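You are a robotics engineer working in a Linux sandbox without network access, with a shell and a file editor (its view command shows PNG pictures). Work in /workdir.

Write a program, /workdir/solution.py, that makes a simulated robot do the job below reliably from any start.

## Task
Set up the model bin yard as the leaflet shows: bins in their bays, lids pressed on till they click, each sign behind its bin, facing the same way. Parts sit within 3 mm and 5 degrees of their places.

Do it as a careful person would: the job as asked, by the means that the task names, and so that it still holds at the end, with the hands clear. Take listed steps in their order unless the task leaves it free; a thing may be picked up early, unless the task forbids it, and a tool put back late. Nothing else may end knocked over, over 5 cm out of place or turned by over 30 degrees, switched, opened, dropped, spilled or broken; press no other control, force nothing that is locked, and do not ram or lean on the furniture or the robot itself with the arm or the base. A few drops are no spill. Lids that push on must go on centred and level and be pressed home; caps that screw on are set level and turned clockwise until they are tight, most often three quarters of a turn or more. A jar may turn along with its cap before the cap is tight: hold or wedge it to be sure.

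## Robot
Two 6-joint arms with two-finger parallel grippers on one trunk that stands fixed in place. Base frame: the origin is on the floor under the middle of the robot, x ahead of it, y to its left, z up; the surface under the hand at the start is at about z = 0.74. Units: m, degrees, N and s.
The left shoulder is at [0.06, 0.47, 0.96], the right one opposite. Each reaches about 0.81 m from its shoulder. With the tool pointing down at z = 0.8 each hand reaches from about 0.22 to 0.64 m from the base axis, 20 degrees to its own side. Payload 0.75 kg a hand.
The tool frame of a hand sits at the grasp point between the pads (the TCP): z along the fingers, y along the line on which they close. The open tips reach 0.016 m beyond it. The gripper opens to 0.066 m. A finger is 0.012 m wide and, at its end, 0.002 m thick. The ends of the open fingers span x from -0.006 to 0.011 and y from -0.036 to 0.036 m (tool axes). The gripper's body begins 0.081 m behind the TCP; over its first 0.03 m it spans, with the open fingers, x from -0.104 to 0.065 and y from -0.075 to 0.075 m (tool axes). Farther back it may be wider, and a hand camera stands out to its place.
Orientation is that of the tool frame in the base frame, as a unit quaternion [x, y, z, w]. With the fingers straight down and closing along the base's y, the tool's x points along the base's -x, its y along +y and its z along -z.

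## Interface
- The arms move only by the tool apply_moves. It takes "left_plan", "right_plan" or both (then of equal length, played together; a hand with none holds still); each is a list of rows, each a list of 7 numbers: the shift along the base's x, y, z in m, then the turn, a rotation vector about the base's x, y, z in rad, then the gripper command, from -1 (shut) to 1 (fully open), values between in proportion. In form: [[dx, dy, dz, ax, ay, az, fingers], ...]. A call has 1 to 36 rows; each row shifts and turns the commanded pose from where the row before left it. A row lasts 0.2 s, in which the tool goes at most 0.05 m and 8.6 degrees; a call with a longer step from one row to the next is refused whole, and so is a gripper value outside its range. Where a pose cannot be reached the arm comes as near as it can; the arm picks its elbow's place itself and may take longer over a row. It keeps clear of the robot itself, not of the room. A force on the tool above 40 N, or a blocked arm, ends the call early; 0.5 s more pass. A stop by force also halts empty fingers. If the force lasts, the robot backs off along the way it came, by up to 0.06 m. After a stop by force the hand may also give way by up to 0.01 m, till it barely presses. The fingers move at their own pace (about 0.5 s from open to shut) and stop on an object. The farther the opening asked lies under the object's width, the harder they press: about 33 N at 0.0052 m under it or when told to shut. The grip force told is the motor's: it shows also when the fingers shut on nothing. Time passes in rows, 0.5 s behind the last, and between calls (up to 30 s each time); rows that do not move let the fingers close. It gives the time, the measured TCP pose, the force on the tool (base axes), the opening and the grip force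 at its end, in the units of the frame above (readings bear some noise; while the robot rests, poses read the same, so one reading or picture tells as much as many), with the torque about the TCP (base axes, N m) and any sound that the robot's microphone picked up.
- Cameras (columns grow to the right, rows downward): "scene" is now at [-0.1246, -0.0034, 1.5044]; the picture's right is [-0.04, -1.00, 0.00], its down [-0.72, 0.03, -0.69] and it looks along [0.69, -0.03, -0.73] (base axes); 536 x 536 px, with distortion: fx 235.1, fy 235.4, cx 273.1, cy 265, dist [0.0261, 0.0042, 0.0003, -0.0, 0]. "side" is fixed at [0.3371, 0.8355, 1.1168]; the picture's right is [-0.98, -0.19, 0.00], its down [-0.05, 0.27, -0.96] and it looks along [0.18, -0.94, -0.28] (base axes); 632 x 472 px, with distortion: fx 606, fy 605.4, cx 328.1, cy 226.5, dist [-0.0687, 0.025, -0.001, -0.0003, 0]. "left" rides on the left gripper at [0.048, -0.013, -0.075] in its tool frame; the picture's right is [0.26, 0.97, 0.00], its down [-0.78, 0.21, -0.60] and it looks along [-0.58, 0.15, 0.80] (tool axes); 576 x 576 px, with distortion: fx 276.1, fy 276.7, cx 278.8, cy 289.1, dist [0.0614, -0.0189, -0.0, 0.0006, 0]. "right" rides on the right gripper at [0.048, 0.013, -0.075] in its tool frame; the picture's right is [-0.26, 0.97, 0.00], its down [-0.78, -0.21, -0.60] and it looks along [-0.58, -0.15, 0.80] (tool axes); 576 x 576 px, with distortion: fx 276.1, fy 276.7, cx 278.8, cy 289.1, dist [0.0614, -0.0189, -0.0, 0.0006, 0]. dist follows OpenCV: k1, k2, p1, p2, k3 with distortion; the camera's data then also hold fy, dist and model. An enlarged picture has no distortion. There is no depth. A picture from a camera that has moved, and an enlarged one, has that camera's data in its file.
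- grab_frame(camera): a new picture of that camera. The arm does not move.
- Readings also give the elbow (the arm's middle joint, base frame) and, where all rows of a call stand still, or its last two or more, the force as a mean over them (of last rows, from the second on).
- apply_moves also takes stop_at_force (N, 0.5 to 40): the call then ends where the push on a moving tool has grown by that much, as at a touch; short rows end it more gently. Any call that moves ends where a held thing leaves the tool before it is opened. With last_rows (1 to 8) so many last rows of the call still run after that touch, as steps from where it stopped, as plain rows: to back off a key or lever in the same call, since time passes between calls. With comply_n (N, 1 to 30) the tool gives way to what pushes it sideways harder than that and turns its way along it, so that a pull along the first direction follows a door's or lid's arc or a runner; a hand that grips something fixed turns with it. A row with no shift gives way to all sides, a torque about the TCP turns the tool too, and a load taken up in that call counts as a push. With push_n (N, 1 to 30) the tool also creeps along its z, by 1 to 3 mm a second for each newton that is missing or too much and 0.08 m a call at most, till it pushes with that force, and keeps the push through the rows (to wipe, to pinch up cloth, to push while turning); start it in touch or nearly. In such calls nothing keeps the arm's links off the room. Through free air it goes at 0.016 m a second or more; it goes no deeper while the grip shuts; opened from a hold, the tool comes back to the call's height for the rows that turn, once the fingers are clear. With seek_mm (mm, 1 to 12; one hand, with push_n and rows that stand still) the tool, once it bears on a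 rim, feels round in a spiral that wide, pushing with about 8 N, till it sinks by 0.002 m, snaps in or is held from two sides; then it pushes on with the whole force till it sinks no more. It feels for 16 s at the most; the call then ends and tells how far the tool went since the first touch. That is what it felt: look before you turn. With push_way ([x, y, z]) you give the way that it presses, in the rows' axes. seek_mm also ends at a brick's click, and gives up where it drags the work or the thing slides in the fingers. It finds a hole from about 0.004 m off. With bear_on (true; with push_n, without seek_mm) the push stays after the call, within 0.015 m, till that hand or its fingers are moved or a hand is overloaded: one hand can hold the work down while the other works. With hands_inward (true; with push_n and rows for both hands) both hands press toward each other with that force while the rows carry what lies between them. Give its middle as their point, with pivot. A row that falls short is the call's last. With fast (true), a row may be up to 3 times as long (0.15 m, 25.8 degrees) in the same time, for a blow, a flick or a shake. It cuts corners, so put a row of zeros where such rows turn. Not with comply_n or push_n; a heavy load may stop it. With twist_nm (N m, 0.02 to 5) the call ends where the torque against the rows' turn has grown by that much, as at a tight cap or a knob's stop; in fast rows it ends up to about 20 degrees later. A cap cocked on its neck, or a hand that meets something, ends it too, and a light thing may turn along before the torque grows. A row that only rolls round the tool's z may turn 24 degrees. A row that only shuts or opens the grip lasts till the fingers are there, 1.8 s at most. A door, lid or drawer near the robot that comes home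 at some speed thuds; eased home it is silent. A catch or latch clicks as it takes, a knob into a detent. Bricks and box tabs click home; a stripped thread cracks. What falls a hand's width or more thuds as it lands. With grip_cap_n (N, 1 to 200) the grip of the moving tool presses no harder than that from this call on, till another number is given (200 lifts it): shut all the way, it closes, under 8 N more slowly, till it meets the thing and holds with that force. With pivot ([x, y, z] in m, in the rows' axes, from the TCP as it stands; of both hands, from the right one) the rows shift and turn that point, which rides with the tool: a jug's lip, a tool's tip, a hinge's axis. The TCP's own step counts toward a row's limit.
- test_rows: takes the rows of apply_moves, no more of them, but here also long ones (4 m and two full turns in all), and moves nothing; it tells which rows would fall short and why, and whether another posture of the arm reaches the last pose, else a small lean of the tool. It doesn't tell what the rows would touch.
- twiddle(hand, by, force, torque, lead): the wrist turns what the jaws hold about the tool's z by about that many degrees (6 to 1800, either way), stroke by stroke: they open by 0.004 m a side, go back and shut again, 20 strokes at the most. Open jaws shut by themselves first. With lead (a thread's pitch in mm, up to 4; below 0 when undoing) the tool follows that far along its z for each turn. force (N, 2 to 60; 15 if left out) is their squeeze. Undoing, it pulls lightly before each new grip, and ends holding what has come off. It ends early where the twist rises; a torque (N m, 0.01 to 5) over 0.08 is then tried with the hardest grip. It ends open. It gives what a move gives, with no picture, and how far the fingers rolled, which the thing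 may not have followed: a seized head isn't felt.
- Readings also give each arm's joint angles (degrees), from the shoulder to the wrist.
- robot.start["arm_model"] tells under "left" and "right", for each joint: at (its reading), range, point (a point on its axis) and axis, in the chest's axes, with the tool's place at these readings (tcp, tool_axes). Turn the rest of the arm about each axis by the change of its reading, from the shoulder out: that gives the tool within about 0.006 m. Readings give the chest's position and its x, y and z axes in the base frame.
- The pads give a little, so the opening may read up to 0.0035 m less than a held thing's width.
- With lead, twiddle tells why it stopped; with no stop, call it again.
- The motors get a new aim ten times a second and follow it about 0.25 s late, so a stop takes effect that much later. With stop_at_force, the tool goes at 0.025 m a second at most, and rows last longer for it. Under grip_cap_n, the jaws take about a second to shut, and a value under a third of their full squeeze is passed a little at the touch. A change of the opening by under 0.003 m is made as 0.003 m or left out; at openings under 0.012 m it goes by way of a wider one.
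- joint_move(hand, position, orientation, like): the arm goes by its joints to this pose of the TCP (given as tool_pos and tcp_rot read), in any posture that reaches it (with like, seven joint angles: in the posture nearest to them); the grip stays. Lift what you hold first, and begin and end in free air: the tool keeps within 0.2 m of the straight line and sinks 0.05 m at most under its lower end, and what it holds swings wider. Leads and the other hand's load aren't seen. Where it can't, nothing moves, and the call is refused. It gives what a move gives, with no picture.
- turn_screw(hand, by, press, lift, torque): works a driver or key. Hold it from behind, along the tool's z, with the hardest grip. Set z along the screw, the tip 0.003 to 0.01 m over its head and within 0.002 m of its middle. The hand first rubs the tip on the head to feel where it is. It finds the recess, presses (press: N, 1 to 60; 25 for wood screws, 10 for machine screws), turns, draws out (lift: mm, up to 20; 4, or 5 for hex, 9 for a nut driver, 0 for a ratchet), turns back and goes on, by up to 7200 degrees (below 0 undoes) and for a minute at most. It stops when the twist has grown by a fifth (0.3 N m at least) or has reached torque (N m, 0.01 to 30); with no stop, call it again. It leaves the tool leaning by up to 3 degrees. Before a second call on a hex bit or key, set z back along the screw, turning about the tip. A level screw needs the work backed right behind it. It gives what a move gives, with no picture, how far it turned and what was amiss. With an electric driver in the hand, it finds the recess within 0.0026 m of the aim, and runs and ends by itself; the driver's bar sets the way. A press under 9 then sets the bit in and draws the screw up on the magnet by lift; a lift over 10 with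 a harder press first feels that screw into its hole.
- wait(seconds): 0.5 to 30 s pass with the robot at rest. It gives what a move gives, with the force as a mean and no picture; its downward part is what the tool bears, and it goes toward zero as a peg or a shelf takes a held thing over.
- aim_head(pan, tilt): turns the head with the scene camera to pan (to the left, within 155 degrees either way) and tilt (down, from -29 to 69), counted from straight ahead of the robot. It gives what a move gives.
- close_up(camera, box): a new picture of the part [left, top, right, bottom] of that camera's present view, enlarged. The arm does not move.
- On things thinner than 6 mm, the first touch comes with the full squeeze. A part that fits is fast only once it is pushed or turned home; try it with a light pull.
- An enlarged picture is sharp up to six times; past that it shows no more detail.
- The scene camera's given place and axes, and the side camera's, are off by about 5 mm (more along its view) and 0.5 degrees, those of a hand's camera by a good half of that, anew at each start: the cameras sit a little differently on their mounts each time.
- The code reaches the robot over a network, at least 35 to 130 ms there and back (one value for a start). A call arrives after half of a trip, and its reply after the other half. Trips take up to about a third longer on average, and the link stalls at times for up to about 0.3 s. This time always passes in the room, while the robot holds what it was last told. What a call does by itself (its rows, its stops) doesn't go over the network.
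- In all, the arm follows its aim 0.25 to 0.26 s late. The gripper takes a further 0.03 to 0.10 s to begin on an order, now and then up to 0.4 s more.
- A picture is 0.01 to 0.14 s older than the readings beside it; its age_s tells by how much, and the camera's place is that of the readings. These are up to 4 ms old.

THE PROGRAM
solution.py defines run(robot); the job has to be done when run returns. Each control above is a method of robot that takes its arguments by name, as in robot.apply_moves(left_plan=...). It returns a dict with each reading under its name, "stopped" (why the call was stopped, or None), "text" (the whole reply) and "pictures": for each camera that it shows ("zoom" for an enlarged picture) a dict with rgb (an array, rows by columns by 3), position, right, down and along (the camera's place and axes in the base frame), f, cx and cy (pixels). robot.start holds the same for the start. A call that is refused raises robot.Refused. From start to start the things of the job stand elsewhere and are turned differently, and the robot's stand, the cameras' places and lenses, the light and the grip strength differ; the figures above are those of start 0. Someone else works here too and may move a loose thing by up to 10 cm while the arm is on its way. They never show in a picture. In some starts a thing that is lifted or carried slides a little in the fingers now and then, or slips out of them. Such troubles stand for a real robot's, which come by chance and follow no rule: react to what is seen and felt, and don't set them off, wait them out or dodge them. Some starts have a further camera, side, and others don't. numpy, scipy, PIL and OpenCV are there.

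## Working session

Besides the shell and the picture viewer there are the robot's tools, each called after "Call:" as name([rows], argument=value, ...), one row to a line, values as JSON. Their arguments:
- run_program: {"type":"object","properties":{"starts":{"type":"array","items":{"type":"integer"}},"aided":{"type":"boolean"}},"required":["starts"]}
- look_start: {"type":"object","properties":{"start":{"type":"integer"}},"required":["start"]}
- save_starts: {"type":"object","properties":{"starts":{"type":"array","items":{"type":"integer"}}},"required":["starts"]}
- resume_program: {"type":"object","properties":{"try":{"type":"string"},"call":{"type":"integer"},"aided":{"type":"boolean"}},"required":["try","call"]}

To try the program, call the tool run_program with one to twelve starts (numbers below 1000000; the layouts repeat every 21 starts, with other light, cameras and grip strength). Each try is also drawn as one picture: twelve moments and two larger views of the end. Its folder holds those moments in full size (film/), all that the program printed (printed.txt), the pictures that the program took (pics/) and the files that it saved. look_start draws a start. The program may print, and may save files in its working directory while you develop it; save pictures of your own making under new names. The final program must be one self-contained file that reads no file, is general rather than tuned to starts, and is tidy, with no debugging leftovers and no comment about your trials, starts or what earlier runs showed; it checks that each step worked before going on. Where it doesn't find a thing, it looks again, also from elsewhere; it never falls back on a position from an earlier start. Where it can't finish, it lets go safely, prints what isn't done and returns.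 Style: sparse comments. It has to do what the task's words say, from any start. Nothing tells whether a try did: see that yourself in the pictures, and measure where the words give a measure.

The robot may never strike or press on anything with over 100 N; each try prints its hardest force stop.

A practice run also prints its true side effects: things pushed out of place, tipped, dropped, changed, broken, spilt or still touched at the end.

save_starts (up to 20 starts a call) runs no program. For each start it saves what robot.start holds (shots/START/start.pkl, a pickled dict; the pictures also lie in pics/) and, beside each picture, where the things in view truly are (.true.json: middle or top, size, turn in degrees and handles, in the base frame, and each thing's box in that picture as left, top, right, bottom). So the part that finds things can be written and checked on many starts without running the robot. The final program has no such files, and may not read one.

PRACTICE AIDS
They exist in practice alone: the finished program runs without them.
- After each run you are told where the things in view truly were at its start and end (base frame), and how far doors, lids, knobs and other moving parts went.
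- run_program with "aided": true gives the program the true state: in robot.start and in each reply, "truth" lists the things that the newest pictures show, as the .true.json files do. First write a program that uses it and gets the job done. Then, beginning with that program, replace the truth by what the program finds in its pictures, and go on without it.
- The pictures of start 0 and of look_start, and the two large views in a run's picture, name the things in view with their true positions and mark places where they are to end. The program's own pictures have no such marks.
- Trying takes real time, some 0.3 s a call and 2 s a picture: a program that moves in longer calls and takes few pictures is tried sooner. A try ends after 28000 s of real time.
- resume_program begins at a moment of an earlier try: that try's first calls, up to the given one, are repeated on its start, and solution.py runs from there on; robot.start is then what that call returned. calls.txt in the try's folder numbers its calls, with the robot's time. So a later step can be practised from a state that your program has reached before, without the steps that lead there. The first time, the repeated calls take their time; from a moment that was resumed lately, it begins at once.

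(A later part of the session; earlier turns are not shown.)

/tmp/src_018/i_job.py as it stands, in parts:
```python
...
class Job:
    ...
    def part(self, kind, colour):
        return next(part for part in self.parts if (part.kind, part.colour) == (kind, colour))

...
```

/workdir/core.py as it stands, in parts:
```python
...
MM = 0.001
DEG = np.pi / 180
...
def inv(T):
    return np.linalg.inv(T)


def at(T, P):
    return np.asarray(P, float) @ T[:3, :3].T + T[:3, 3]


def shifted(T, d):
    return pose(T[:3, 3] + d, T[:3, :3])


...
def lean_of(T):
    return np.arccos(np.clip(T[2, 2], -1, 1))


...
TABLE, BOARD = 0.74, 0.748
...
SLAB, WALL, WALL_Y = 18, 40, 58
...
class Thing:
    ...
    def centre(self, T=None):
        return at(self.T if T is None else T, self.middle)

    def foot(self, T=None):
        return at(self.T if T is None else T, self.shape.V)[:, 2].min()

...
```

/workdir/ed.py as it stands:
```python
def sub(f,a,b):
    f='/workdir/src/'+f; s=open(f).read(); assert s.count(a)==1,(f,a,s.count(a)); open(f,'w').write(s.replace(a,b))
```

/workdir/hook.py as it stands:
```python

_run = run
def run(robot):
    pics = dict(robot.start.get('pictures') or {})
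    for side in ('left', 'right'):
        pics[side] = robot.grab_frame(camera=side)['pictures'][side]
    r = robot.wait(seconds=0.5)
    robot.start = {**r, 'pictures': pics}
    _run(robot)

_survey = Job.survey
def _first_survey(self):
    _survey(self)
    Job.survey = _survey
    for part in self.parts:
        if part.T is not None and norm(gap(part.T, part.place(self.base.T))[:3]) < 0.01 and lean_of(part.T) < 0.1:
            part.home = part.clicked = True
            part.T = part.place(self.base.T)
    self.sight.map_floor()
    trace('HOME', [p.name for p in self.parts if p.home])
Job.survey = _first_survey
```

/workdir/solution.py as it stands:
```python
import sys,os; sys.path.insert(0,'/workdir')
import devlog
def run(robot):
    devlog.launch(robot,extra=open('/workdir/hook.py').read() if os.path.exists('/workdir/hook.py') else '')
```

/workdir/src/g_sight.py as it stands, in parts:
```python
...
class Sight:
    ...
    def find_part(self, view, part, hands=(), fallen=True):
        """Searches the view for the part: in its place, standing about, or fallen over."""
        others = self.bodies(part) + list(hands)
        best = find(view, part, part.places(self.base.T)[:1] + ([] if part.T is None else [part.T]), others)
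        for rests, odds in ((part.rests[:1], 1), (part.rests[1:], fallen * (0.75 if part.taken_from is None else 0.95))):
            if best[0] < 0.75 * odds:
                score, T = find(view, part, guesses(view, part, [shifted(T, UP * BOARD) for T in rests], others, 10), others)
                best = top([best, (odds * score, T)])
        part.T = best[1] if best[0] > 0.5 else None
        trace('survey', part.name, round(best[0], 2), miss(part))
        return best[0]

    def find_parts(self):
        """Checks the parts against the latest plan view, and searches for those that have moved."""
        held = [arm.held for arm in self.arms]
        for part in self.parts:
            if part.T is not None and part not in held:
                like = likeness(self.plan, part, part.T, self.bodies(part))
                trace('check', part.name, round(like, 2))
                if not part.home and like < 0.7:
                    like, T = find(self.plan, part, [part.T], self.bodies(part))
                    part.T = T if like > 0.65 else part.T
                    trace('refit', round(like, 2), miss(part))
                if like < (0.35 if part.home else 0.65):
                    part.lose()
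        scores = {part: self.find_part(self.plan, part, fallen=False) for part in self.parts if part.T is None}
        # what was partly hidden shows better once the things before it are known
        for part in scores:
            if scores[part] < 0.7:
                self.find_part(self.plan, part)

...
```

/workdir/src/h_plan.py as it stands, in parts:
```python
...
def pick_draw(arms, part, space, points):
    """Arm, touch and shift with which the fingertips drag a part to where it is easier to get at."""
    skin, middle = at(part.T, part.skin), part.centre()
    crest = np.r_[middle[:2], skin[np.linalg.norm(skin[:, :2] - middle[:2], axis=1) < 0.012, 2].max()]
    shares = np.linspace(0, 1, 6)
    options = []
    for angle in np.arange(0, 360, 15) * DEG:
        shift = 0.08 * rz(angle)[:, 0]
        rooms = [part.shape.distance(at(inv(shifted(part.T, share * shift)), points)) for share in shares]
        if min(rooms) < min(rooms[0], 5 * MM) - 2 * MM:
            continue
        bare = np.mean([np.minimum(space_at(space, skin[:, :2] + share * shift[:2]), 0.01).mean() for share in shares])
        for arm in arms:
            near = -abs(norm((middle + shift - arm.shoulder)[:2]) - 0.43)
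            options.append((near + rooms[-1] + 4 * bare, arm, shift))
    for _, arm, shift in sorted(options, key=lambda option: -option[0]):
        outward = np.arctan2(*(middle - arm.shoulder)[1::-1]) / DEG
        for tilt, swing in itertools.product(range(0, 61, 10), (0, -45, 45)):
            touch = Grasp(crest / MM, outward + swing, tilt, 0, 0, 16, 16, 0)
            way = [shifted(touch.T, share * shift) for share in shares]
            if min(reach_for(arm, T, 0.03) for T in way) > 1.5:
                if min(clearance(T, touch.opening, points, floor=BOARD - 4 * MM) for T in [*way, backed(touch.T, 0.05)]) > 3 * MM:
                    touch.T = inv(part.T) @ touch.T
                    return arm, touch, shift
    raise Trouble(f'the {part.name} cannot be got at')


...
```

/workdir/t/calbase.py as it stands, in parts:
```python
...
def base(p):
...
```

```bash
cd /workdir; rm -f hook.py; cp -r src /tmp/src_037; sed -n 1,98p src/a_geom.py; cat t/result.py; ls runs | tail -20
```

```text
"""Sets up the model bin yard: bins into their bays, lids pressed on, signs behind them."""
import itertools

import cv2
import numpy as np
from scipy.sparse import csr_matrix
from scipy.sparse.csgraph import dijkstra
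from scipy.spatial import ConvexHull
from scipy.spatial.transform import Rotation

MM = 0.001
DEG = np.pi / 180
UP = np.array([0.0, 0.0, 1.0])
UNITS = np.array([MM] * 3 + [DEG] * 3)


# ---------------------------------------------------------------- poses

def turn(vector):
    return cv2.Rodrigues(np.asarray(vector, float))[0]


def turn_of(R):
    return cv2.Rodrigues(np.ascontiguousarray(R))[0].ravel()


def rx(a):
    return turn([a, 0, 0])


def ry(a):
    return turn([0, a, 0])


def rz(a):
    return turn([0, 0, a])


def pose(p=(0, 0, 0), R=None):
    T = np.eye(4)
    T[:3, 3] = p
    if R is not None:
        T[:3, :3] = R
    return T


def flat(x, y, z, yaw):
    return pose((x, y, z), rz(yaw))


def inv(T):
    return np.linalg.inv(T)


def at(T, P):
    return np.asarray(P, float) @ T[:3, :3].T + T[:3, 3]


def shifted(T, d):
    return pose(T[:3, 3] + d, T[:3, :3])


def moved(T, step):
    return pose(T[:3, 3] + step[:3], turn(step[3:]) @ T[:3, :3])


def gap(A, B):
    """Shift and turn that take pose A to pose B."""
    return np.r_[B[:3, 3] - A[:3, 3], turn_of(B[:3, :3] @ A[:3, :3].T)]


def yaw_of(T):
    return np.arctan2(T[1, 0] - T[0, 1], T[0, 0] + T[1, 1])


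def lean_of(T):
    return np.arccos(np.clip(T[2, 2], -1, 1))


def wrap(a):
    return (a + np.pi) % (2 * np.pi) - np.pi


def norm(v):
    return float(np.linalg.norm(v))


def top(options):
    """The option with the highest first entry."""
    return max(options, key=lambda option: option[0])


def trace(*words):
    print(*words)


def miss(thing):
    return ''
import sys,glob,re
for d in sorted(sum((glob.glob(f'/workdir/runs/{r}*') for r in sys.argv[1:]),[])):
    tr=open(d+'/trace.txt').read()
    tries=[(m.group(1),m.group(2).count('enter') and len(re.findall(r'(?:^(?!.*enter).*\n)(?=.*enter)',m.group(2),re.M))) for m in re.finditer(r'grip (\w+ (?:bin|lid|sign))(.*?)(?:PLACED|TROUBLE|LEFT)',tr,re.S)]
    print(d.split('/')[-1],'placed',len(re.findall(r'PLACED.*True',tr)),'tries',''.join(str(n) for _,n in tries),'sought',tr.count('sought'),'pressed',' '.join(a+b[:1] for a,b in re.findall(r'pressed (\d+) (\w*)',tr)),'slides',tr.count('grip base'),re.findall(r'.*(?:TROUBLE|CRASH|cpu|LEFT|DROP|PLACED.*False).*',tr))
030_start252
030_start253
030_start254
030_start255
030_start256
030_start257
030_start260
030_start281
031_start281
032_start11
032_start16
032_start18
032_start2
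032_start5
032_start8
033_start18
034_start5
035_start18
036_start5
037_start16
```

```bash
cd /workdir; ./py - <<'EOF'
from ed import sub
sub('g_sight.py', """        part.T = best[1] if best[0] > 0.5 else None
""", """        part.T = self.onto_base(view, part, best[1]) if best[0] > 0.5 else None
""")
sub('g_sight.py', """    def find_parts(self):
""", """    def onto_base(self, view, part, T):
        \"\"\"Raises a fallen part that would reach into the base along the line of sight, till it lies on it.\"\"\"
        x, y, _ = at(inv(self.base.T), part.centre(T)) / MM
        sunk, sight = TABLE + SLAB * MM - part.foot(T), view.T[:3, 3] - part.centre(T)
        return shifted(T, sight * sunk / sight[2]) if abs(x) < 168 and abs(y) < 72 and lean_of(T) > 30 * DEG and sunk > 0 else T

    def find_parts(self):
""")
sub('h_plan.py', """        if min(rooms) < min(rooms[0], 5 * MM) - 2 * MM:
""", """        if min(rooms) < min(rooms[0], 5 * MM) - 2 * MM or (middle + shift)[0] < 0.28:
""")
EOF
./py build.py; ./py final.py; ./py t/lint.py; grep -n "TABLE *[,=].*=\|^TABLE\|^BOARD\|^FIELD" solution.py; grep -n "open(\|import \|pickle\|trace" solution.py
```

```text
1889 lines
unused in leeway {'self'}
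unused in lookouts {'self'}
unused in let_go {'self'}
unused in lower {'self'}
unused in press {'self'}
unused in attempt {'self'}
attrs set()
long []
blank runs 0
94:TABLE, BOARD = 0.74, 0.748
96:FIELD = np.array([[0.15, -0.68], [0.95, 0.68]])
2:import itertools
4:import cv2
5:import numpy as np
6:from scipy.sparse import csr_matrix
7:from scipy.sparse.csgraph import dijkstra
8:from scipy.spatial import ConvexHull
9:from scipy.spatial.transform import Rotation
```

Call:
run_program(starts=[300,301,302,303,304,305,306,307,308,309])

```text
start 300: the program ran to its end; ended at 696 s after 484 calls; force stops 1, the hardest at 40 N; side effects: none; picture: runs/038_start300/film.png
truly, at the start (base frame, m): bin yard base middle [0.522, -0.011, 0.76], turned -160.0 degrees; blue model bin middle [0.64, 0.319, 0.786], turned -74.0 degrees; apple core sign middle [0.677, -0.293, 0.815], turned -93.0 degrees; yellow model bin middle [0.539, 0.34, 0.786], turned -171.0 degrees; cracked cup sign middle [0.612, -0.39, 0.815], turned -93.0 degrees; red model bin middle [0.635, 0.24, 0.786], turned 92.0 degrees; light bulb sign middle [0.617, -0.291, 0.815], turned -93.0 degrees; green model bin middle [0.541, 0.233, 0.786], turned -101.0 degrees; bottle sign middle [0.672, -0.393, 0.815], turned -93.0 degrees; blue bin lid middle [0.469, -0.384, 0.76], turned -93.0 degrees; yellow bin lid middle [0.556, -0.388, 0.76], turned -93.0 degrees; red bin lid middle [0.46, -0.292, 0.76], turned -120.0 degrees; green bin lid middle [0.55, -0.298, 0.76], turned -105.0 degrees; model bin board middle [0.593, 0.288, 0.744], turned -91.0 degrees
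truly, at the end (base frame, m): bin yard base middle [0.326, -0.144, 0.76], turned -92.0 degrees; blue model bin middle [0.316, -0.02, 0.787], turned -92.0 degrees; apple core sign middle [0.388, -0.023, 0.825], turned -92.0 degrees; yellow model bin middle [0.313, -0.103, 0.787], turned -92.0 degrees; cracked cup sign middle [0.385, -0.105, 0.825], turned -92.0 degrees; red model bin middle [0.31, -0.184, 0.787], turned -93.0 degrees; light bulb sign middle [0.382, -0.187, 0.825], turned -92.0 degrees; green model bin middle [0.308, -0.267, 0.787], turned -92.0 degrees; bottle sign middle [0.38, -0.269, 0.825], turned -92.0 degrees; blue bin lid middle [0.312, -0.02, 0.833], turned -92.0 degrees; yellow bin lid middle [0.309, -0.103, 0.833], turned -91.0 degrees; red bin lid middle [0.306, -0.184, 0.833], turned -91.0 degrees; green bin lid middle [0.304, -0.267, 0.833], turned -93.0 degrees; green two-by-four brick middle [0.451, 0.7, 0.752], turned 91.0 degrees; blue two-by-two brick middle [0.511, 0.683, 0.752], turned -92.0 degrees; lid and sign board middle [0.569, -0.339, 0.755], turned -93.0 degrees
The bin yard is set up.

start 301: the program ran to its end; ended at 634 s after 424 calls; force stops 0; side effects: none; picture: runs/038_start301/film.png
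truly, at the start (base frame, m): bin yard base middle [0.501, -0.001, 0.76], turned 161.0 degrees; blue model bin middle [0.644, 0.337, 0.786], turned -165.0 degrees; apple core sign middle [0.69, -0.302, 0.815], turned -90.0 degrees; yellow model bin middle [0.537, 0.339, 0.786], turned -177.0 degrees; cracked cup sign middle [0.63, -0.402, 0.815], turned -90.0 degrees; red model bin middle [0.619, 0.236, 0.786], turned 173.0 degrees; light bulb sign middle [0.63, -0.302, 0.815], turned -90.0 degrees; green model bin middle [0.527, 0.222, 0.786], turned 80.0 degrees; bottle sign middle [0.69, -0.402, 0.815], turned -90.0 degrees; blue bin lid middle [0.487, -0.402, 0.76], turned -90.0 degrees; yellow bin lid middle [0.574, -0.402, 0.76], turned -90.0 degrees; red bin lid middle [0.489, -0.284, 0.76], turned -166.0 degrees; green bin lid middle [0.574, -0.302, 0.76], turned -90.0 degrees; model bin board middle [0.585, 0.282, 0.744], turned -97.0 degrees; lid and sign board middle [0.585, -0.352, 0.755], turned -90.0 degrees
truly, at the end (base frame, m): bin yard base middle [0.326, -0.138, 0.76], turned -90.0 degrees; blue model bin middle [0.313, -0.015, 0.787], turned -90.0 degrees; apple core sign middle [0.385, -0.016, 0.825], turned -90.0 degrees; yellow model bin middle [0.313, -0.096, 0.787], turned -90.0 degrees; cracked cup sign middle [0.384, -0.098, 0.825], turned -91.0 degrees; red model bin middle [0.313, -0.178, 0.787], turned -90.0 degrees; light bulb sign middle [0.384, -0.18, 0.825], turned -90.0 degrees; green model bin middle [0.311, -0.261, 0.787], turned -91.0 degrees; bottle sign middle [0.383, -0.262, 0.825], turned -90.0 degrees; blue bin lid middle [0.309, -0.015, 0.833], turned -90.0 degrees; yellow bin lid middle [0.309, -0.096, 0.833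], turned -90.0 degrees; red bin lid middle [0.309, -0.178, 0.833], turned -90.0 degrees; green bin lid middle [0.307, -0.261, 0.833], turned -90.0 degrees; green two-by-four brick middle [0.451, 0.7, 0.752], turned 91.0 degrees; blue two-by-two brick middle [0.511, 0.683, 0.752], turned -92.0 degrees; lid and sign board middle [0.585, -0.352, 0.755], turned -90.0 degrees
The bin yard is set up.

start 302: the program ran to its end; ended at 641 s after 448 calls; force stops 0; side effects: none; picture: runs/038_start302/film.png
truly, at the start (base frame, m): bin yard base middle [0.529, -0.143, 0.76], turned 20.0 degrees; blue model bin middle [0.648, 0.252, 0.786], turned 118.0 degrees; apple core sign middle [0.69, -0.352, 0.815], turned -90.0 degrees; yellow model bin middle [0.562, 0.257, 0.786], turned 156.0 degrees; cracked cup sign middle [0.63, -0.452, 0.815], turned -90.0 degrees; red model bin middle [0.656, 0.135, 0.786], turned 16.0 degrees; light bulb sign middle [0.63, -0.352, 0.815], turned -90.0 degrees; green model bin middle [0.538, 0.128, 0.786], turned -108.0 degrees; bottle sign middle [0.69, -0.452, 0.815], turned -90.0 degrees; blue bin lid middle [0.486, -0.452, 0.76], turned -90.0 degrees; yellow bin lid middle [0.573, -0.452, 0.76], turned -90.0 degrees; red bin lid middle [0.486, -0.352, 0.76], turned -90.0 degrees; green bin lid middle [0.565, -0.361, 0.76], turned -2.0 degrees; lid and sign board middle [0.585, -0.402, 0.755], turned -90.0 degrees
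truly, at the end (base frame, m): bin yard base middle [0.333, -0.138, 0.76], turned -90.0 degrees; blue model bin middle [0.32, -0.015, 0.787], turned -90.0 degrees; apple core sign middle [0.392, -0.016, 0.825], turned -91.0 degrees; yellow model bin middle [0.318, -0.098, 0.787], turned -90.0 degrees; cracked cup sign middle [0.391, -0.098, 0.825], turned -91.0 degrees; red model bin middle [0.319, -0.179, 0.787], turned -90.0 degrees; light bulb sign middle [0.391, -0.18, 0.825], turned -90.0 degrees; green model bin middle [0.318, -0.261, 0.787], turned -91.0 degrees; bottle sign middle [0.39, -0.262, 0.825], turned -90.0 degrees; blue bin lid middle [0.316, -0.015, 0.833], turned -91.0 degrees; yellow bin lid middle [0.314, -0.098, 0.833], turned -90.0 degrees; red bin lid middle [0.315, -0.179, 0.833], turned -90.0 degrees; green bin lid middle [0.314, -0.261, 0.833], turned -91.0 degrees; green two-by-four brick middle [0.451, 0.65, 0.752], turned 91.0 degrees; blue two-by-two brick middle [0.511, 0.633, 0.752], turned -92.0 degrees; lid and sign board middle [0.585, -0.402, 0.755], turned -90.0 degrees
The bin yard is set up.

start 303: the program ran to its end; ended at 653 s after 452 calls; force stops 0; side effects: none; picture: runs/038_start303/film.png
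truly, at the start (base frame, m): bin yard base middle [0.568, -0.035, 0.76], turned -88.0 degrees; blue model bin middle [0.645, 0.325, 0.786], turned -80.0 degrees; apple core sign middle [0.69, -0.302, 0.815], turned -90.0 degrees; yellow model bin middle [0.532, 0.316, 0.786], turned -168.0 degrees; cracked cup sign middle [0.63, -0.402, 0.815], turned -90.0 degrees; red model bin middle [0.644, 0.218, 0.786], turned 7.0 degrees; light bulb sign middle [0.63, -0.302, 0.815], turned -90.0 degrees; green model bin middle [0.545, 0.19, 0.786], turned -75.0 degrees; bottle sign middle [0.69, -0.402, 0.815], turned -90.0 degrees; blue bin lid middle [0.487, -0.402, 0.76], turned -90.0 degrees; yellow bin lid middle [0.574, -0.402, 0.76], turned -90.0 degrees; red bin lid middle [0.481, -0.287, 0.76], turned -40.0 degrees; green bin lid middle [0.574, -0.302, 0.76], turned -90.0 degrees; model bin board middle [0.587, 0.267, 0.744], turned -88.0 degrees
truly, at the end (base frame, m): bin yard base middle [0.336, -0.137, 0.76], turned -89.0 degrees; blue model bin middle [0.32, -0.013, 0.787], turned -89.0 degrees; apple core sign middle [0.393, -0.013, 0.825], turned -89.0 degrees; yellow model bin middle [0.32, -0.096, 0.787], turned -89.0 degrees; cracked cup sign middle [0.393, -0.095, 0.825], turned -90.0 degrees; red model bin middle [0.323, -0.177, 0.787], turned -89.0 degrees; light bulb sign middle [0.394, -0.177, 0.825], turned -90.0 degrees; green model bin middle [0.323, -0.259, 0.787], turned -90.0 degrees; bottle sign middle [0.395, -0.259, 0.825], turned -90.0 degrees; blue bin lid middle [0.316, -0.013, 0.833], turned -90.0 degrees; yellow bin lid middle [0.316, -0.096, 0.833], turned -89.0 degrees; red bin lid middle [0.319, -0.177, 0.833], turned -89.0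 degrees; green bin lid middle [0.319, -0.259, 0.833], turned -89.0 degrees; green two-by-four brick middle [0.451, 0.7, 0.752], turned 91.0 degrees; blue two-by-two brick middle [0.511, 0.683, 0.752], turned -92.0 degrees; lid and sign board middle [0.584, -0.352, 0.755], turned -90.0 degrees
The bin yard is set up.

start 304: the program ran to its end; ended at 696 s after 517 calls; force stops 0; side effects: none; picture: runs/038_start304/film.png
truly, at the start (base frame, m): bin yard base middle [0.608, -0.087, 0.76], turned -101.0 degrees; blue model bin middle [0.619, 0.301, 0.786], turned 134.0 degrees; apple core sign middle [0.69, -0.352, 0.815], turned -90.0 degrees; yellow model bin middle [0.518, 0.303, 0.786], turned 1.0 degrees; cracked cup sign middle [0.63, -0.452, 0.815], turned -90.0 degrees; red model bin middle [0.629, 0.204, 0.786], turned 13.0 degrees; light bulb sign middle [0.63, -0.352, 0.815], turned -90.0 degrees; green model bin middle [0.525, 0.184, 0.786], turned -92.0 degrees; bottle sign middle [0.69, -0.452, 0.815], turned -90.0 degrees; blue bin lid middle [0.489, -0.431, 0.76], turned -69.0 degrees; yellow bin lid middle [0.574, -0.452, 0.76], turned -90.0 degrees; red bin lid middle [0.487, -0.352, 0.76], turned -90.0 degrees; green bin lid middle [0.574, -0.352, 0.76], turned -90.0 degrees
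truly, at the end (base frame, m): bin yard base middle [0.33, -0.147, 0.76], turned -92.0 degrees; blue model bin middle [0.319, -0.024, 0.787], turned -91.0 degrees; apple core sign middle [0.392, -0.026, 0.825], turned -92.0 degrees; yellow model bin middle [0.317, -0.106, 0.787], turned -92.0 degrees; cracked cup sign middle [0.39, -0.108, 0.825], turned -92.0 degrees; red model bin middle [0.315, -0.187, 0.787], turned -92.0 degrees; light bulb sign middle [0.386, -0.19, 0.825], turned -92.0 degrees; green model bin middle [0.313, -0.27, 0.787], turned -92.0 degrees; bottle sign middle [0.384, -0.272, 0.825], turned -92.0 degrees; blue bin lid middle [0.315, -0.024, 0.833], turned -92.0 degrees; yellow bin lid middle [0.313, -0.106, 0.833], turned -91.0 degrees; red bin lid middle [0.311, -0.187, 0.833], turned -92.0 degrees; green bin lid middle [0.309, -0.27, 0.833], turned -92.0 degrees; green two-by-four brick middle [0.451, 0.65, 0.752], turned 91.0 degrees; blue two-by-two brick middle [0.511, 0.633, 0.752], turned -92.0 degrees; lid and sign board middle [0.582, -0.403, 0.755], turned -90.0 degrees
The bin yard is set up.

start 305: the program ran to its end; ended at 581 s after 426 calls; force stops 1, the hardest at 40 N; side effects: none; picture: runs/038_start305/film.png
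truly, at the start (base frame, m): bin yard base middle [0.518, -0.029, 0.76], turned -21.0 degrees; blue model bin middle [0.628, 0.34, 0.786], turned -72.0 degrees; apple core sign middle [0.69, -0.302, 0.815], turned -90.0 degrees; yellow model bin middle [0.517, 0.317, 0.786], turned -160.0 degrees; cracked cup sign middle [0.63, -0.402, 0.815], turned -90.0 degrees; red model bin middle [0.642, 0.234, 0.786], turned 15.0 degrees; light bulb sign middle [0.63, -0.302, 0.815], turned -90.0 degrees; green model bin middle [0.539, 0.212, 0.786], turned -90.0 degrees; bottle sign middle [0.69, -0.402, 0.815], turned -90.0 degrees; blue bin lid middle [0.486, -0.402, 0.76], turned -90.0 degrees; yellow bin lid middle [0.573, -0.402, 0.76], turned -90.0 degrees; red bin lid middle [0.486, -0.302, 0.76], turned -90.0 degrees; green bin lid middle [0.571, -0.282, 0.76], turned 80.0 degrees; model bin board middle [0.58, 0.275, 0.744], turned -80.0 degrees
truly, at the end (base frame, m): bin yard base middle [0.336, -0.142, 0.76], turned -90.0 degrees; blue model bin middle [0.323, -0.018, 0.787], turned -90.0 degrees; apple core sign middle [0.395, -0.019, 0.825], turned -90.0 degrees; yellow model bin middle [0.322, -0.101, 0.787], turned -91.0 degrees; cracked cup sign middle [0.394, -0.101, 0.825], turned -90.0 degrees; red model bin middle [0.322, -0.182, 0.787], turned -90.0 degrees; light bulb sign middle [0.393, -0.184, 0.825], turned -90.0 degrees; green model bin middle [0.321, -0.265, 0.787], turned -91.0 degrees; bottle sign middle [0.393, -0.265, 0.825], turned -91.0 degrees; blue bin lid middle [0.319, -0.018, 0.833], turned -90.0 degrees; yellow bin lid middle [0.318, -0.101, 0.833], turned -91.0 degrees; red bin lid middle [0.318, -0.182, 0.833], turned -91.0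 degrees; green bin lid middle [0.317, -0.265, 0.833], turned 89.0 degrees; green two-by-four brick middle [0.451, 0.7, 0.752], turned 91.0 degrees; blue two-by-two brick middle [0.511, 0.683, 0.752], turned -92.0 degrees; lid and sign board middle [0.585, -0.352, 0.755], turned -90.0 degrees
The bin yard is set up.

start 306: the program ran to its end; ended at 597 s after 422 calls; force stops 0; side effects: none; picture: runs/038_start306/film.png
truly, at the start (base frame, m): bin yard base middle [0.493, -0.067, 0.76], turned -163.0 degrees; blue model bin middle [0.665, 0.337, 0.786], turned -87.0 degrees; apple core sign middle [0.69, -0.302, 0.815], turned -90.0 degrees; yellow model bin middle [0.545, 0.369, 0.786], turned -179.0 degrees; cracked cup sign middle [0.63, -0.402, 0.815], turned -90.0 degrees; red model bin middle [0.635, 0.246, 0.786], turned -125.0 degrees; light bulb sign middle [0.63, -0.302, 0.815], turned -90.0 degrees; green model bin middle [0.546, 0.236, 0.786], turned -105.0 degrees; bottle sign middle [0.69, -0.402, 0.815], turned -90.0 degrees; blue bin lid middle [0.486, -0.402, 0.76], turned -90.0 degrees; yellow bin lid middle [0.573, -0.402, 0.76], turned -90.0 degrees; red bin lid middle [0.486, -0.302, 0.76], turned -90.0 degrees; green bin lid middle [0.573, -0.302, 0.76], turned -90.0 degrees; lid and sign board middle [0.585, -0.352, 0.755], turned -90.0 degrees; orange t-shirt middle [0.675, -0.616, 0.768], its own corners (two of the hem, then the upper outer ends) [[0.738, -0.634, 0.742], [0.709, -0.547, 0.742], [0.679, -0.52, 0.741], [0.719, -0.698, 0.741]], the middle of its top edge [0.575, -0.595, 0.742], 20% lying open
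truly, at the end (base frame, m): bin yard base middle [0.345, -0.138, 0.76], turned -91.0 degrees; blue model bin middle [0.334, -0.014, 0.787], turned -91.0 degrees; apple core sign middle [0.405, -0.015, 0.825], turned -91.0 degrees; yellow model bin middle [0.331, -0.096, 0.787], turned -91.0 degrees; cracked cup sign middle [0.404, -0.097, 0.825], turned -91.0 degrees; red model bin middle [0.33, -0.178, 0.787], turned -91.0 degrees; light bulb sign middle [0.402, -0.18, 0.825], turned -91.0 degrees; green model bin middle [0.328, -0.26, 0.787], turned -91.0 degrees; bottle sign middle [0.401, -0.262, 0.825], turned -91.0 degrees; blue bin lid middle [0.33, -0.014, 0.833], turned -92.0 degrees; yellow bin lid middle [0.327, -0.096, 0.833], turned -91.0 degrees; red bin lid middle [0.326, -0.178, 0.833], turned -91.0 degrees; green bin lid middle [0.324, -0.26, 0.833], turned -91.0 degrees; green two-by-four brick middle [0.451, 0.7, 0.752], turned 91.0 degrees; blue two-by-two brick middle [0.511, 0.683, 0.752], turned -92.0 degrees; lid and sign board middle [0.585, -0.352, 0.755], turned -90.0 degrees
The bin yard is set up.

start 307: the program ran to its end; ended at 606 s after 427 calls; force stops 0; side effects: none; picture: runs/038_start307/film.png
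truly, at the start (base frame, m): bin yard base middle [0.512, 0.038, 0.76], turned -5.0 degrees; blue model bin middle [0.623, 0.339, 0.786], turned -73.0 degrees; apple core sign middle [0.69, -0.302, 0.815], turned -90.0 degrees; yellow model bin middle [0.512, 0.318, 0.786], turned -161.0 degrees; cracked cup sign middle [0.63, -0.402, 0.815], turned -90.0 degrees; red model bin middle [0.645, 0.242, 0.786], turned 23.0 degrees; light bulb sign middle [0.63, -0.302, 0.815], turned -90.0 degrees; green model bin middle [0.522, 0.201, 0.786], turned 59.0 degrees; bottle sign middle [0.69, -0.402, 0.815], turned -90.0 degrees; blue bin lid middle [0.486, -0.402, 0.76], turned -90.0 degrees; yellow bin lid middle [0.573, -0.402, 0.76], turned -90.0 degrees; red bin lid middle [0.482, -0.291, 0.76], turned 56.0 degrees; green bin lid middle [0.573, -0.302, 0.76], turned -90.0 degrees; model bin board middle [0.573, 0.275, 0.744], turned -81.0 degrees; lid and sign board middle [0.585, -0.352, 0.755], turned -90.0 degrees
truly, at the end (base frame, m): bin yard base middle [0.328, -0.139, 0.76], turned -90.0 degrees; blue model bin middle [0.315, -0.016, 0.787], turned -91.0 degrees; apple core sign middle [0.386, -0.016, 0.825], turned -90.0 degrees; yellow model bin middle [0.313, -0.098, 0.787], turned -91.0 degrees; cracked cup sign middle [0.386, -0.098, 0.825], turned -91.0 degrees; red model bin middle [0.314, -0.179, 0.787], turned -90.0 degrees; light bulb sign middle [0.386, -0.18, 0.825], turned -90.0 degrees; green model bin middle [0.313, -0.262, 0.787], turned -90.0 degrees; bottle sign middle [0.385, -0.263, 0.825], turned -90.0 degrees; blue bin lid middle [0.311, -0.016, 0.833], turned -91.0 degrees; yellow bin lid middle [0.309, -0.098, 0.833], turned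 -90.0 degrees; red bin lid middle [0.31, -0.179, 0.833], turned 90.0 degrees; green bin lid middle [0.309, -0.262, 0.833], turned -90.0 degrees; green two-by-four brick middle [0.451, 0.7, 0.752], turned 91.0 degrees; blue two-by-two brick middle [0.511, 0.683, 0.752], turned -92.0 degrees; lid and sign board middle [0.584, -0.352, 0.755], turned -90.0 degrees
The bin yard is set up.

start 308: the program ran to its end; ended at 682 s after 481 calls; force stops 0; side effects: none; picture: runs/038_start308/film.png
truly, at the start (base frame, m): bin yard base middle [0.508, -0.114, 0.76], turned 160.0 degrees; blue model bin middle [0.642, 0.282, 0.786], turned -78.0 degrees; apple core sign middle [0.687, -0.333, 0.815], turned -88.0 degrees; yellow model bin middle [0.529, 0.27, 0.786], turned -166.0 degrees; cracked cup sign middle [0.631, -0.435, 0.815], turned -88.0 degrees; red model bin middle [0.659, 0.19, 0.786], turned 117.0 degrees; light bulb sign middle [0.627, -0.335, 0.815], turned -88.0 degrees; green model bin middle [0.542, 0.155, 0.786], turned 24.0 degrees; bottle sign middle [0.691, -0.433, 0.815], turned -88.0 degrees; blue bin lid middle [0.488, -0.441, 0.76], turned -88.0 degrees; yellow bin lid middle [0.574, -0.437, 0.76], turned -88.0 degrees; red bin lid middle [0.484, -0.341, 0.76], turned -88.0 degrees; green bin lid middle [0.571, -0.338, 0.76], turned -88.0 degrees; lid and sign board middle [0.584, -0.387, 0.755], turned -88.0 degrees; model bin board middle [0.586, 0.223, 0.744], turned -86.0 degrees; orange t-shirt middle [0.675, -0.666, 0.768], its own corners (two of the hem, then the upper outer ends) [[0.738, -0.684, 0.742], [0.709, -0.597, 0.742], [0.679, -0.57, 0.741], [0.719, -0.748, 0.741]], the middle of its top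 edge [0.575, -0.645, 0.742], 20% lying open
truly, at the end (base frame, m): bin yard base middle [0.34, -0.143, 0.76], turned -91.0 degrees; blue model bin middle [0.328, -0.02, 0.787], turned -91.0 degrees; apple core sign middle [0.4, -0.022, 0.825], turned -91.0 degrees; yellow model bin middle [0.326, -0.103, 0.787], turned -91.0 degrees; cracked cup sign middle [0.398, -0.104, 0.825], turned -91.0 degrees; red model bin middle [0.324, -0.184, 0.787], turned -91.0 degrees; light bulb sign middle [0.397, -0.186, 0.825], turned -91.0 degrees; green model bin middle [0.324, -0.266, 0.787], turned -91.0 degrees; bottle sign middle [0.396, -0.268, 0.825], turned -91.0 degrees; blue bin lid middle [0.324, -0.02, 0.833], turned -91.0 degrees; yellow bin lid middle [0.322, -0.103, 0.833], turned -91.0 degrees; red bin lid middle [0.32, -0.184, 0.833], turned -91.0 degrees; green bin lid middle [0.32, -0.266, 0.833], turned -91.0 degrees; green two-by-four brick middle [0.451, 0.65, 0.752], turned 91.0 degrees; blue two-by-two brick middle [0.511, 0.633, 0.752], turned -92.0 degrees; black two-by-four building plate middle [0.583, 0.619, 0.745], turned -89.0 degrees
the green lid is not where it was
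The bin yard is set up.

start 309: the program ran to its end; ended at 671 s after 459 calls; force stops 0; side effects: none; picture: runs/038_start309/film.png
truly, at the start (base frame, m): bin yard base middle [0.515, -0.037, 0.76], turned -99.0 degrees; blue model bin middle [0.65, 0.337, 0.786], turned -81.0 degrees; apple core sign middle [0.69, -0.302, 0.815], turned -90.0 degrees; yellow model bin middle [0.562, 0.344, 0.786], turned 31.0 degrees; cracked cup sign middle [0.63, -0.402, 0.815], turned -90.0 degrees; red model bin middle [0.647, 0.231, 0.786], turned 6.0 degrees; light bulb sign middle [0.63, -0.302, 0.815], turned -90.0 degrees; green model bin middle [0.542, 0.224, 0.786], turned -99.0 degrees; bottle sign middle [0.69, -0.402, 0.815], turned -90.0 degrees; blue bin lid middle [0.487, -0.402, 0.76], turned -90.0 degrees; yellow bin lid middle [0.574, -0.402, 0.76], turned -90.0 degrees; red bin lid middle [0.487, -0.302, 0.76], turned -90.0 degrees; green bin lid middle [0.574, -0.302, 0.76], turned -90.0 degrees
truly, at the end (base frame, m): bin yard base middle [0.331, -0.143, 0.76], turned -91.0 degrees; blue model bin middle [0.319, -0.02, 0.787], turned -91.0 degrees; apple core sign middle [0.391, -0.021, 0.825], turned -91.0 degrees; yellow model bin middle [0.318, -0.101, 0.787], turned -92.0 degrees; cracked cup sign middle [0.39, -0.102, 0.825], turned -91.0 degrees; red model bin middle [0.316, -0.184, 0.787], turned -91.0 degrees; light bulb sign middle [0.389, -0.185, 0.825], turned -91.0 degrees; green model bin middle [0.316, -0.265, 0.787], turned -91.0 degrees; bottle sign middle [0.388, -0.266, 0.825], turned -91.0 degrees; blue bin lid middle [0.315, -0.02, 0.833], turned -91.0 degrees; yellow bin lid middle [0.314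, -0.101, 0.833], turned -92.0 degrees; red bin lid middle [0.312, -0.184, 0.833], turned -91.0 degrees; green bin lid middle [0.312, -0.265, 0.833], turned -91.0 degrees; green two-by-four brick middle [0.451, 0.7, 0.752], turned 91.0 degrees; blue two-by-two brick middle [0.511, 0.683, 0.752], turned -92.0 degrees; lid and sign board middle [0.584, -0.352, 0.755], turned -90.0 degrees
the base slipped out
The bin yard is set up.
```

View /workdir/runs/038_start302/film.png

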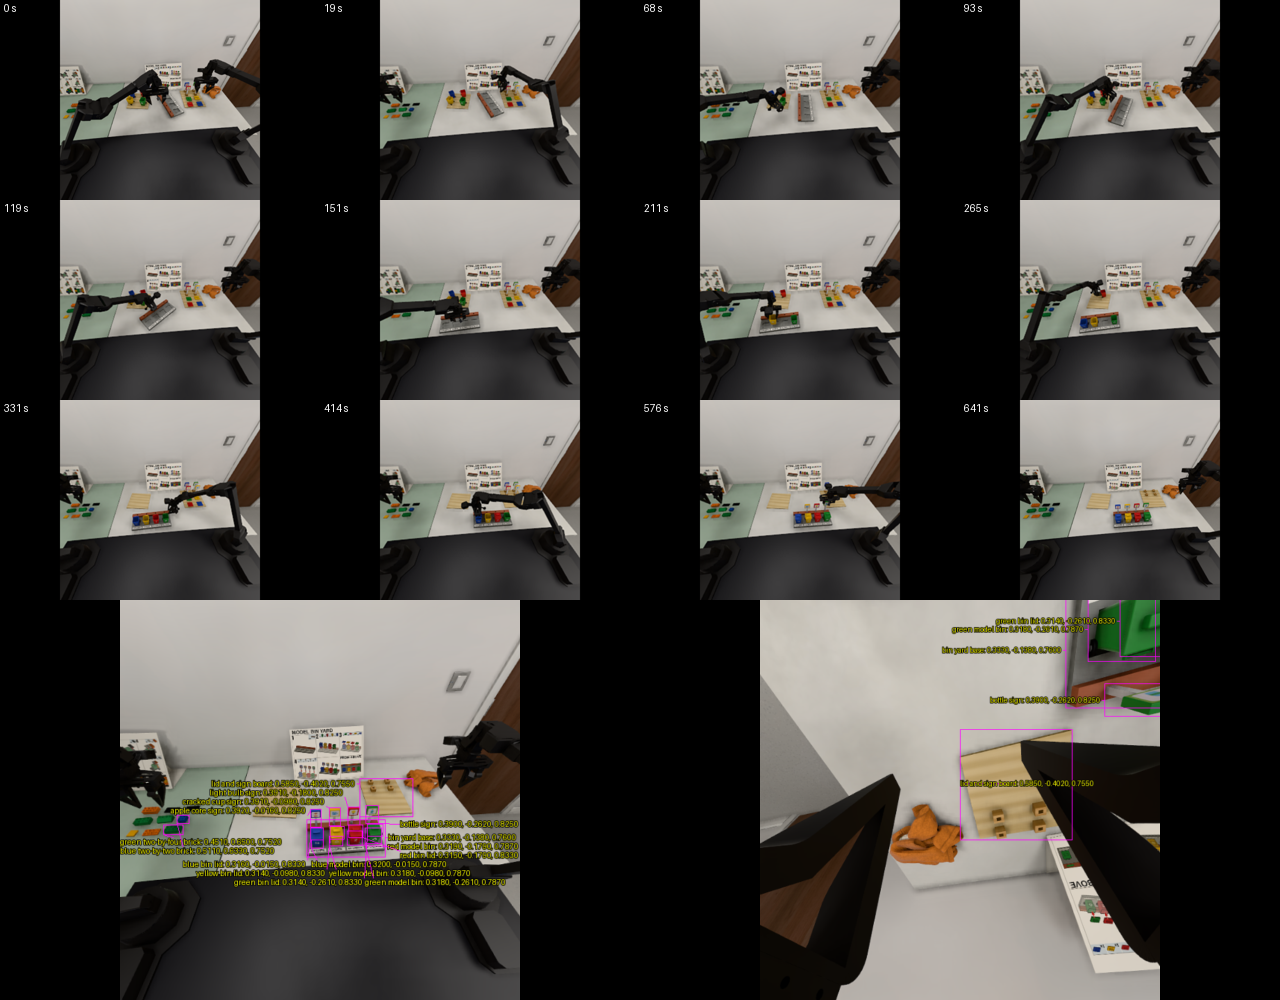

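```bash
cd /workdir; ls runs/038_start302 runs/038_start302/film; cp solution.py /tmp/solution_038.py; cp -r src /tmp/src_038; cat runs/038_start30*/printed.txt; grep -h -i "thud\|stopped\|left the tool" runs/038_start30*/calls.txt | cut -c1-200 | head -20; head -5 runs/038_start302/calls.txt | cut -c1-200
```

```text
runs/038_start302:
calls.txt
film
film.png
pics
printed.txt
solution.py

runs/038_start302/film:
00_0s.png
01_19s.png
02_68s.png
03_93s.png
04_119s.png
05_151s.png
06_211s.png
07_265s.png
08_331s.png
09_414s.png
10_576s.png
11_641s.png
The bin yard is set up.
The bin yard is set up.
The bin yard is set up.
The bin yard is set up.
The bin yard is set up.
The bin yard is set up.
The bin yard is set up.
The bin yard is set up.
the green lid is not where it was
The bin yard is set up.
the base slipped out
The bin yard is set up.
1 4.3 s apply_moves
2 6.1 s apply_moves
3 6.2 s grab_frame
4 6.3 s close_up
5 6.4 s close_up
```

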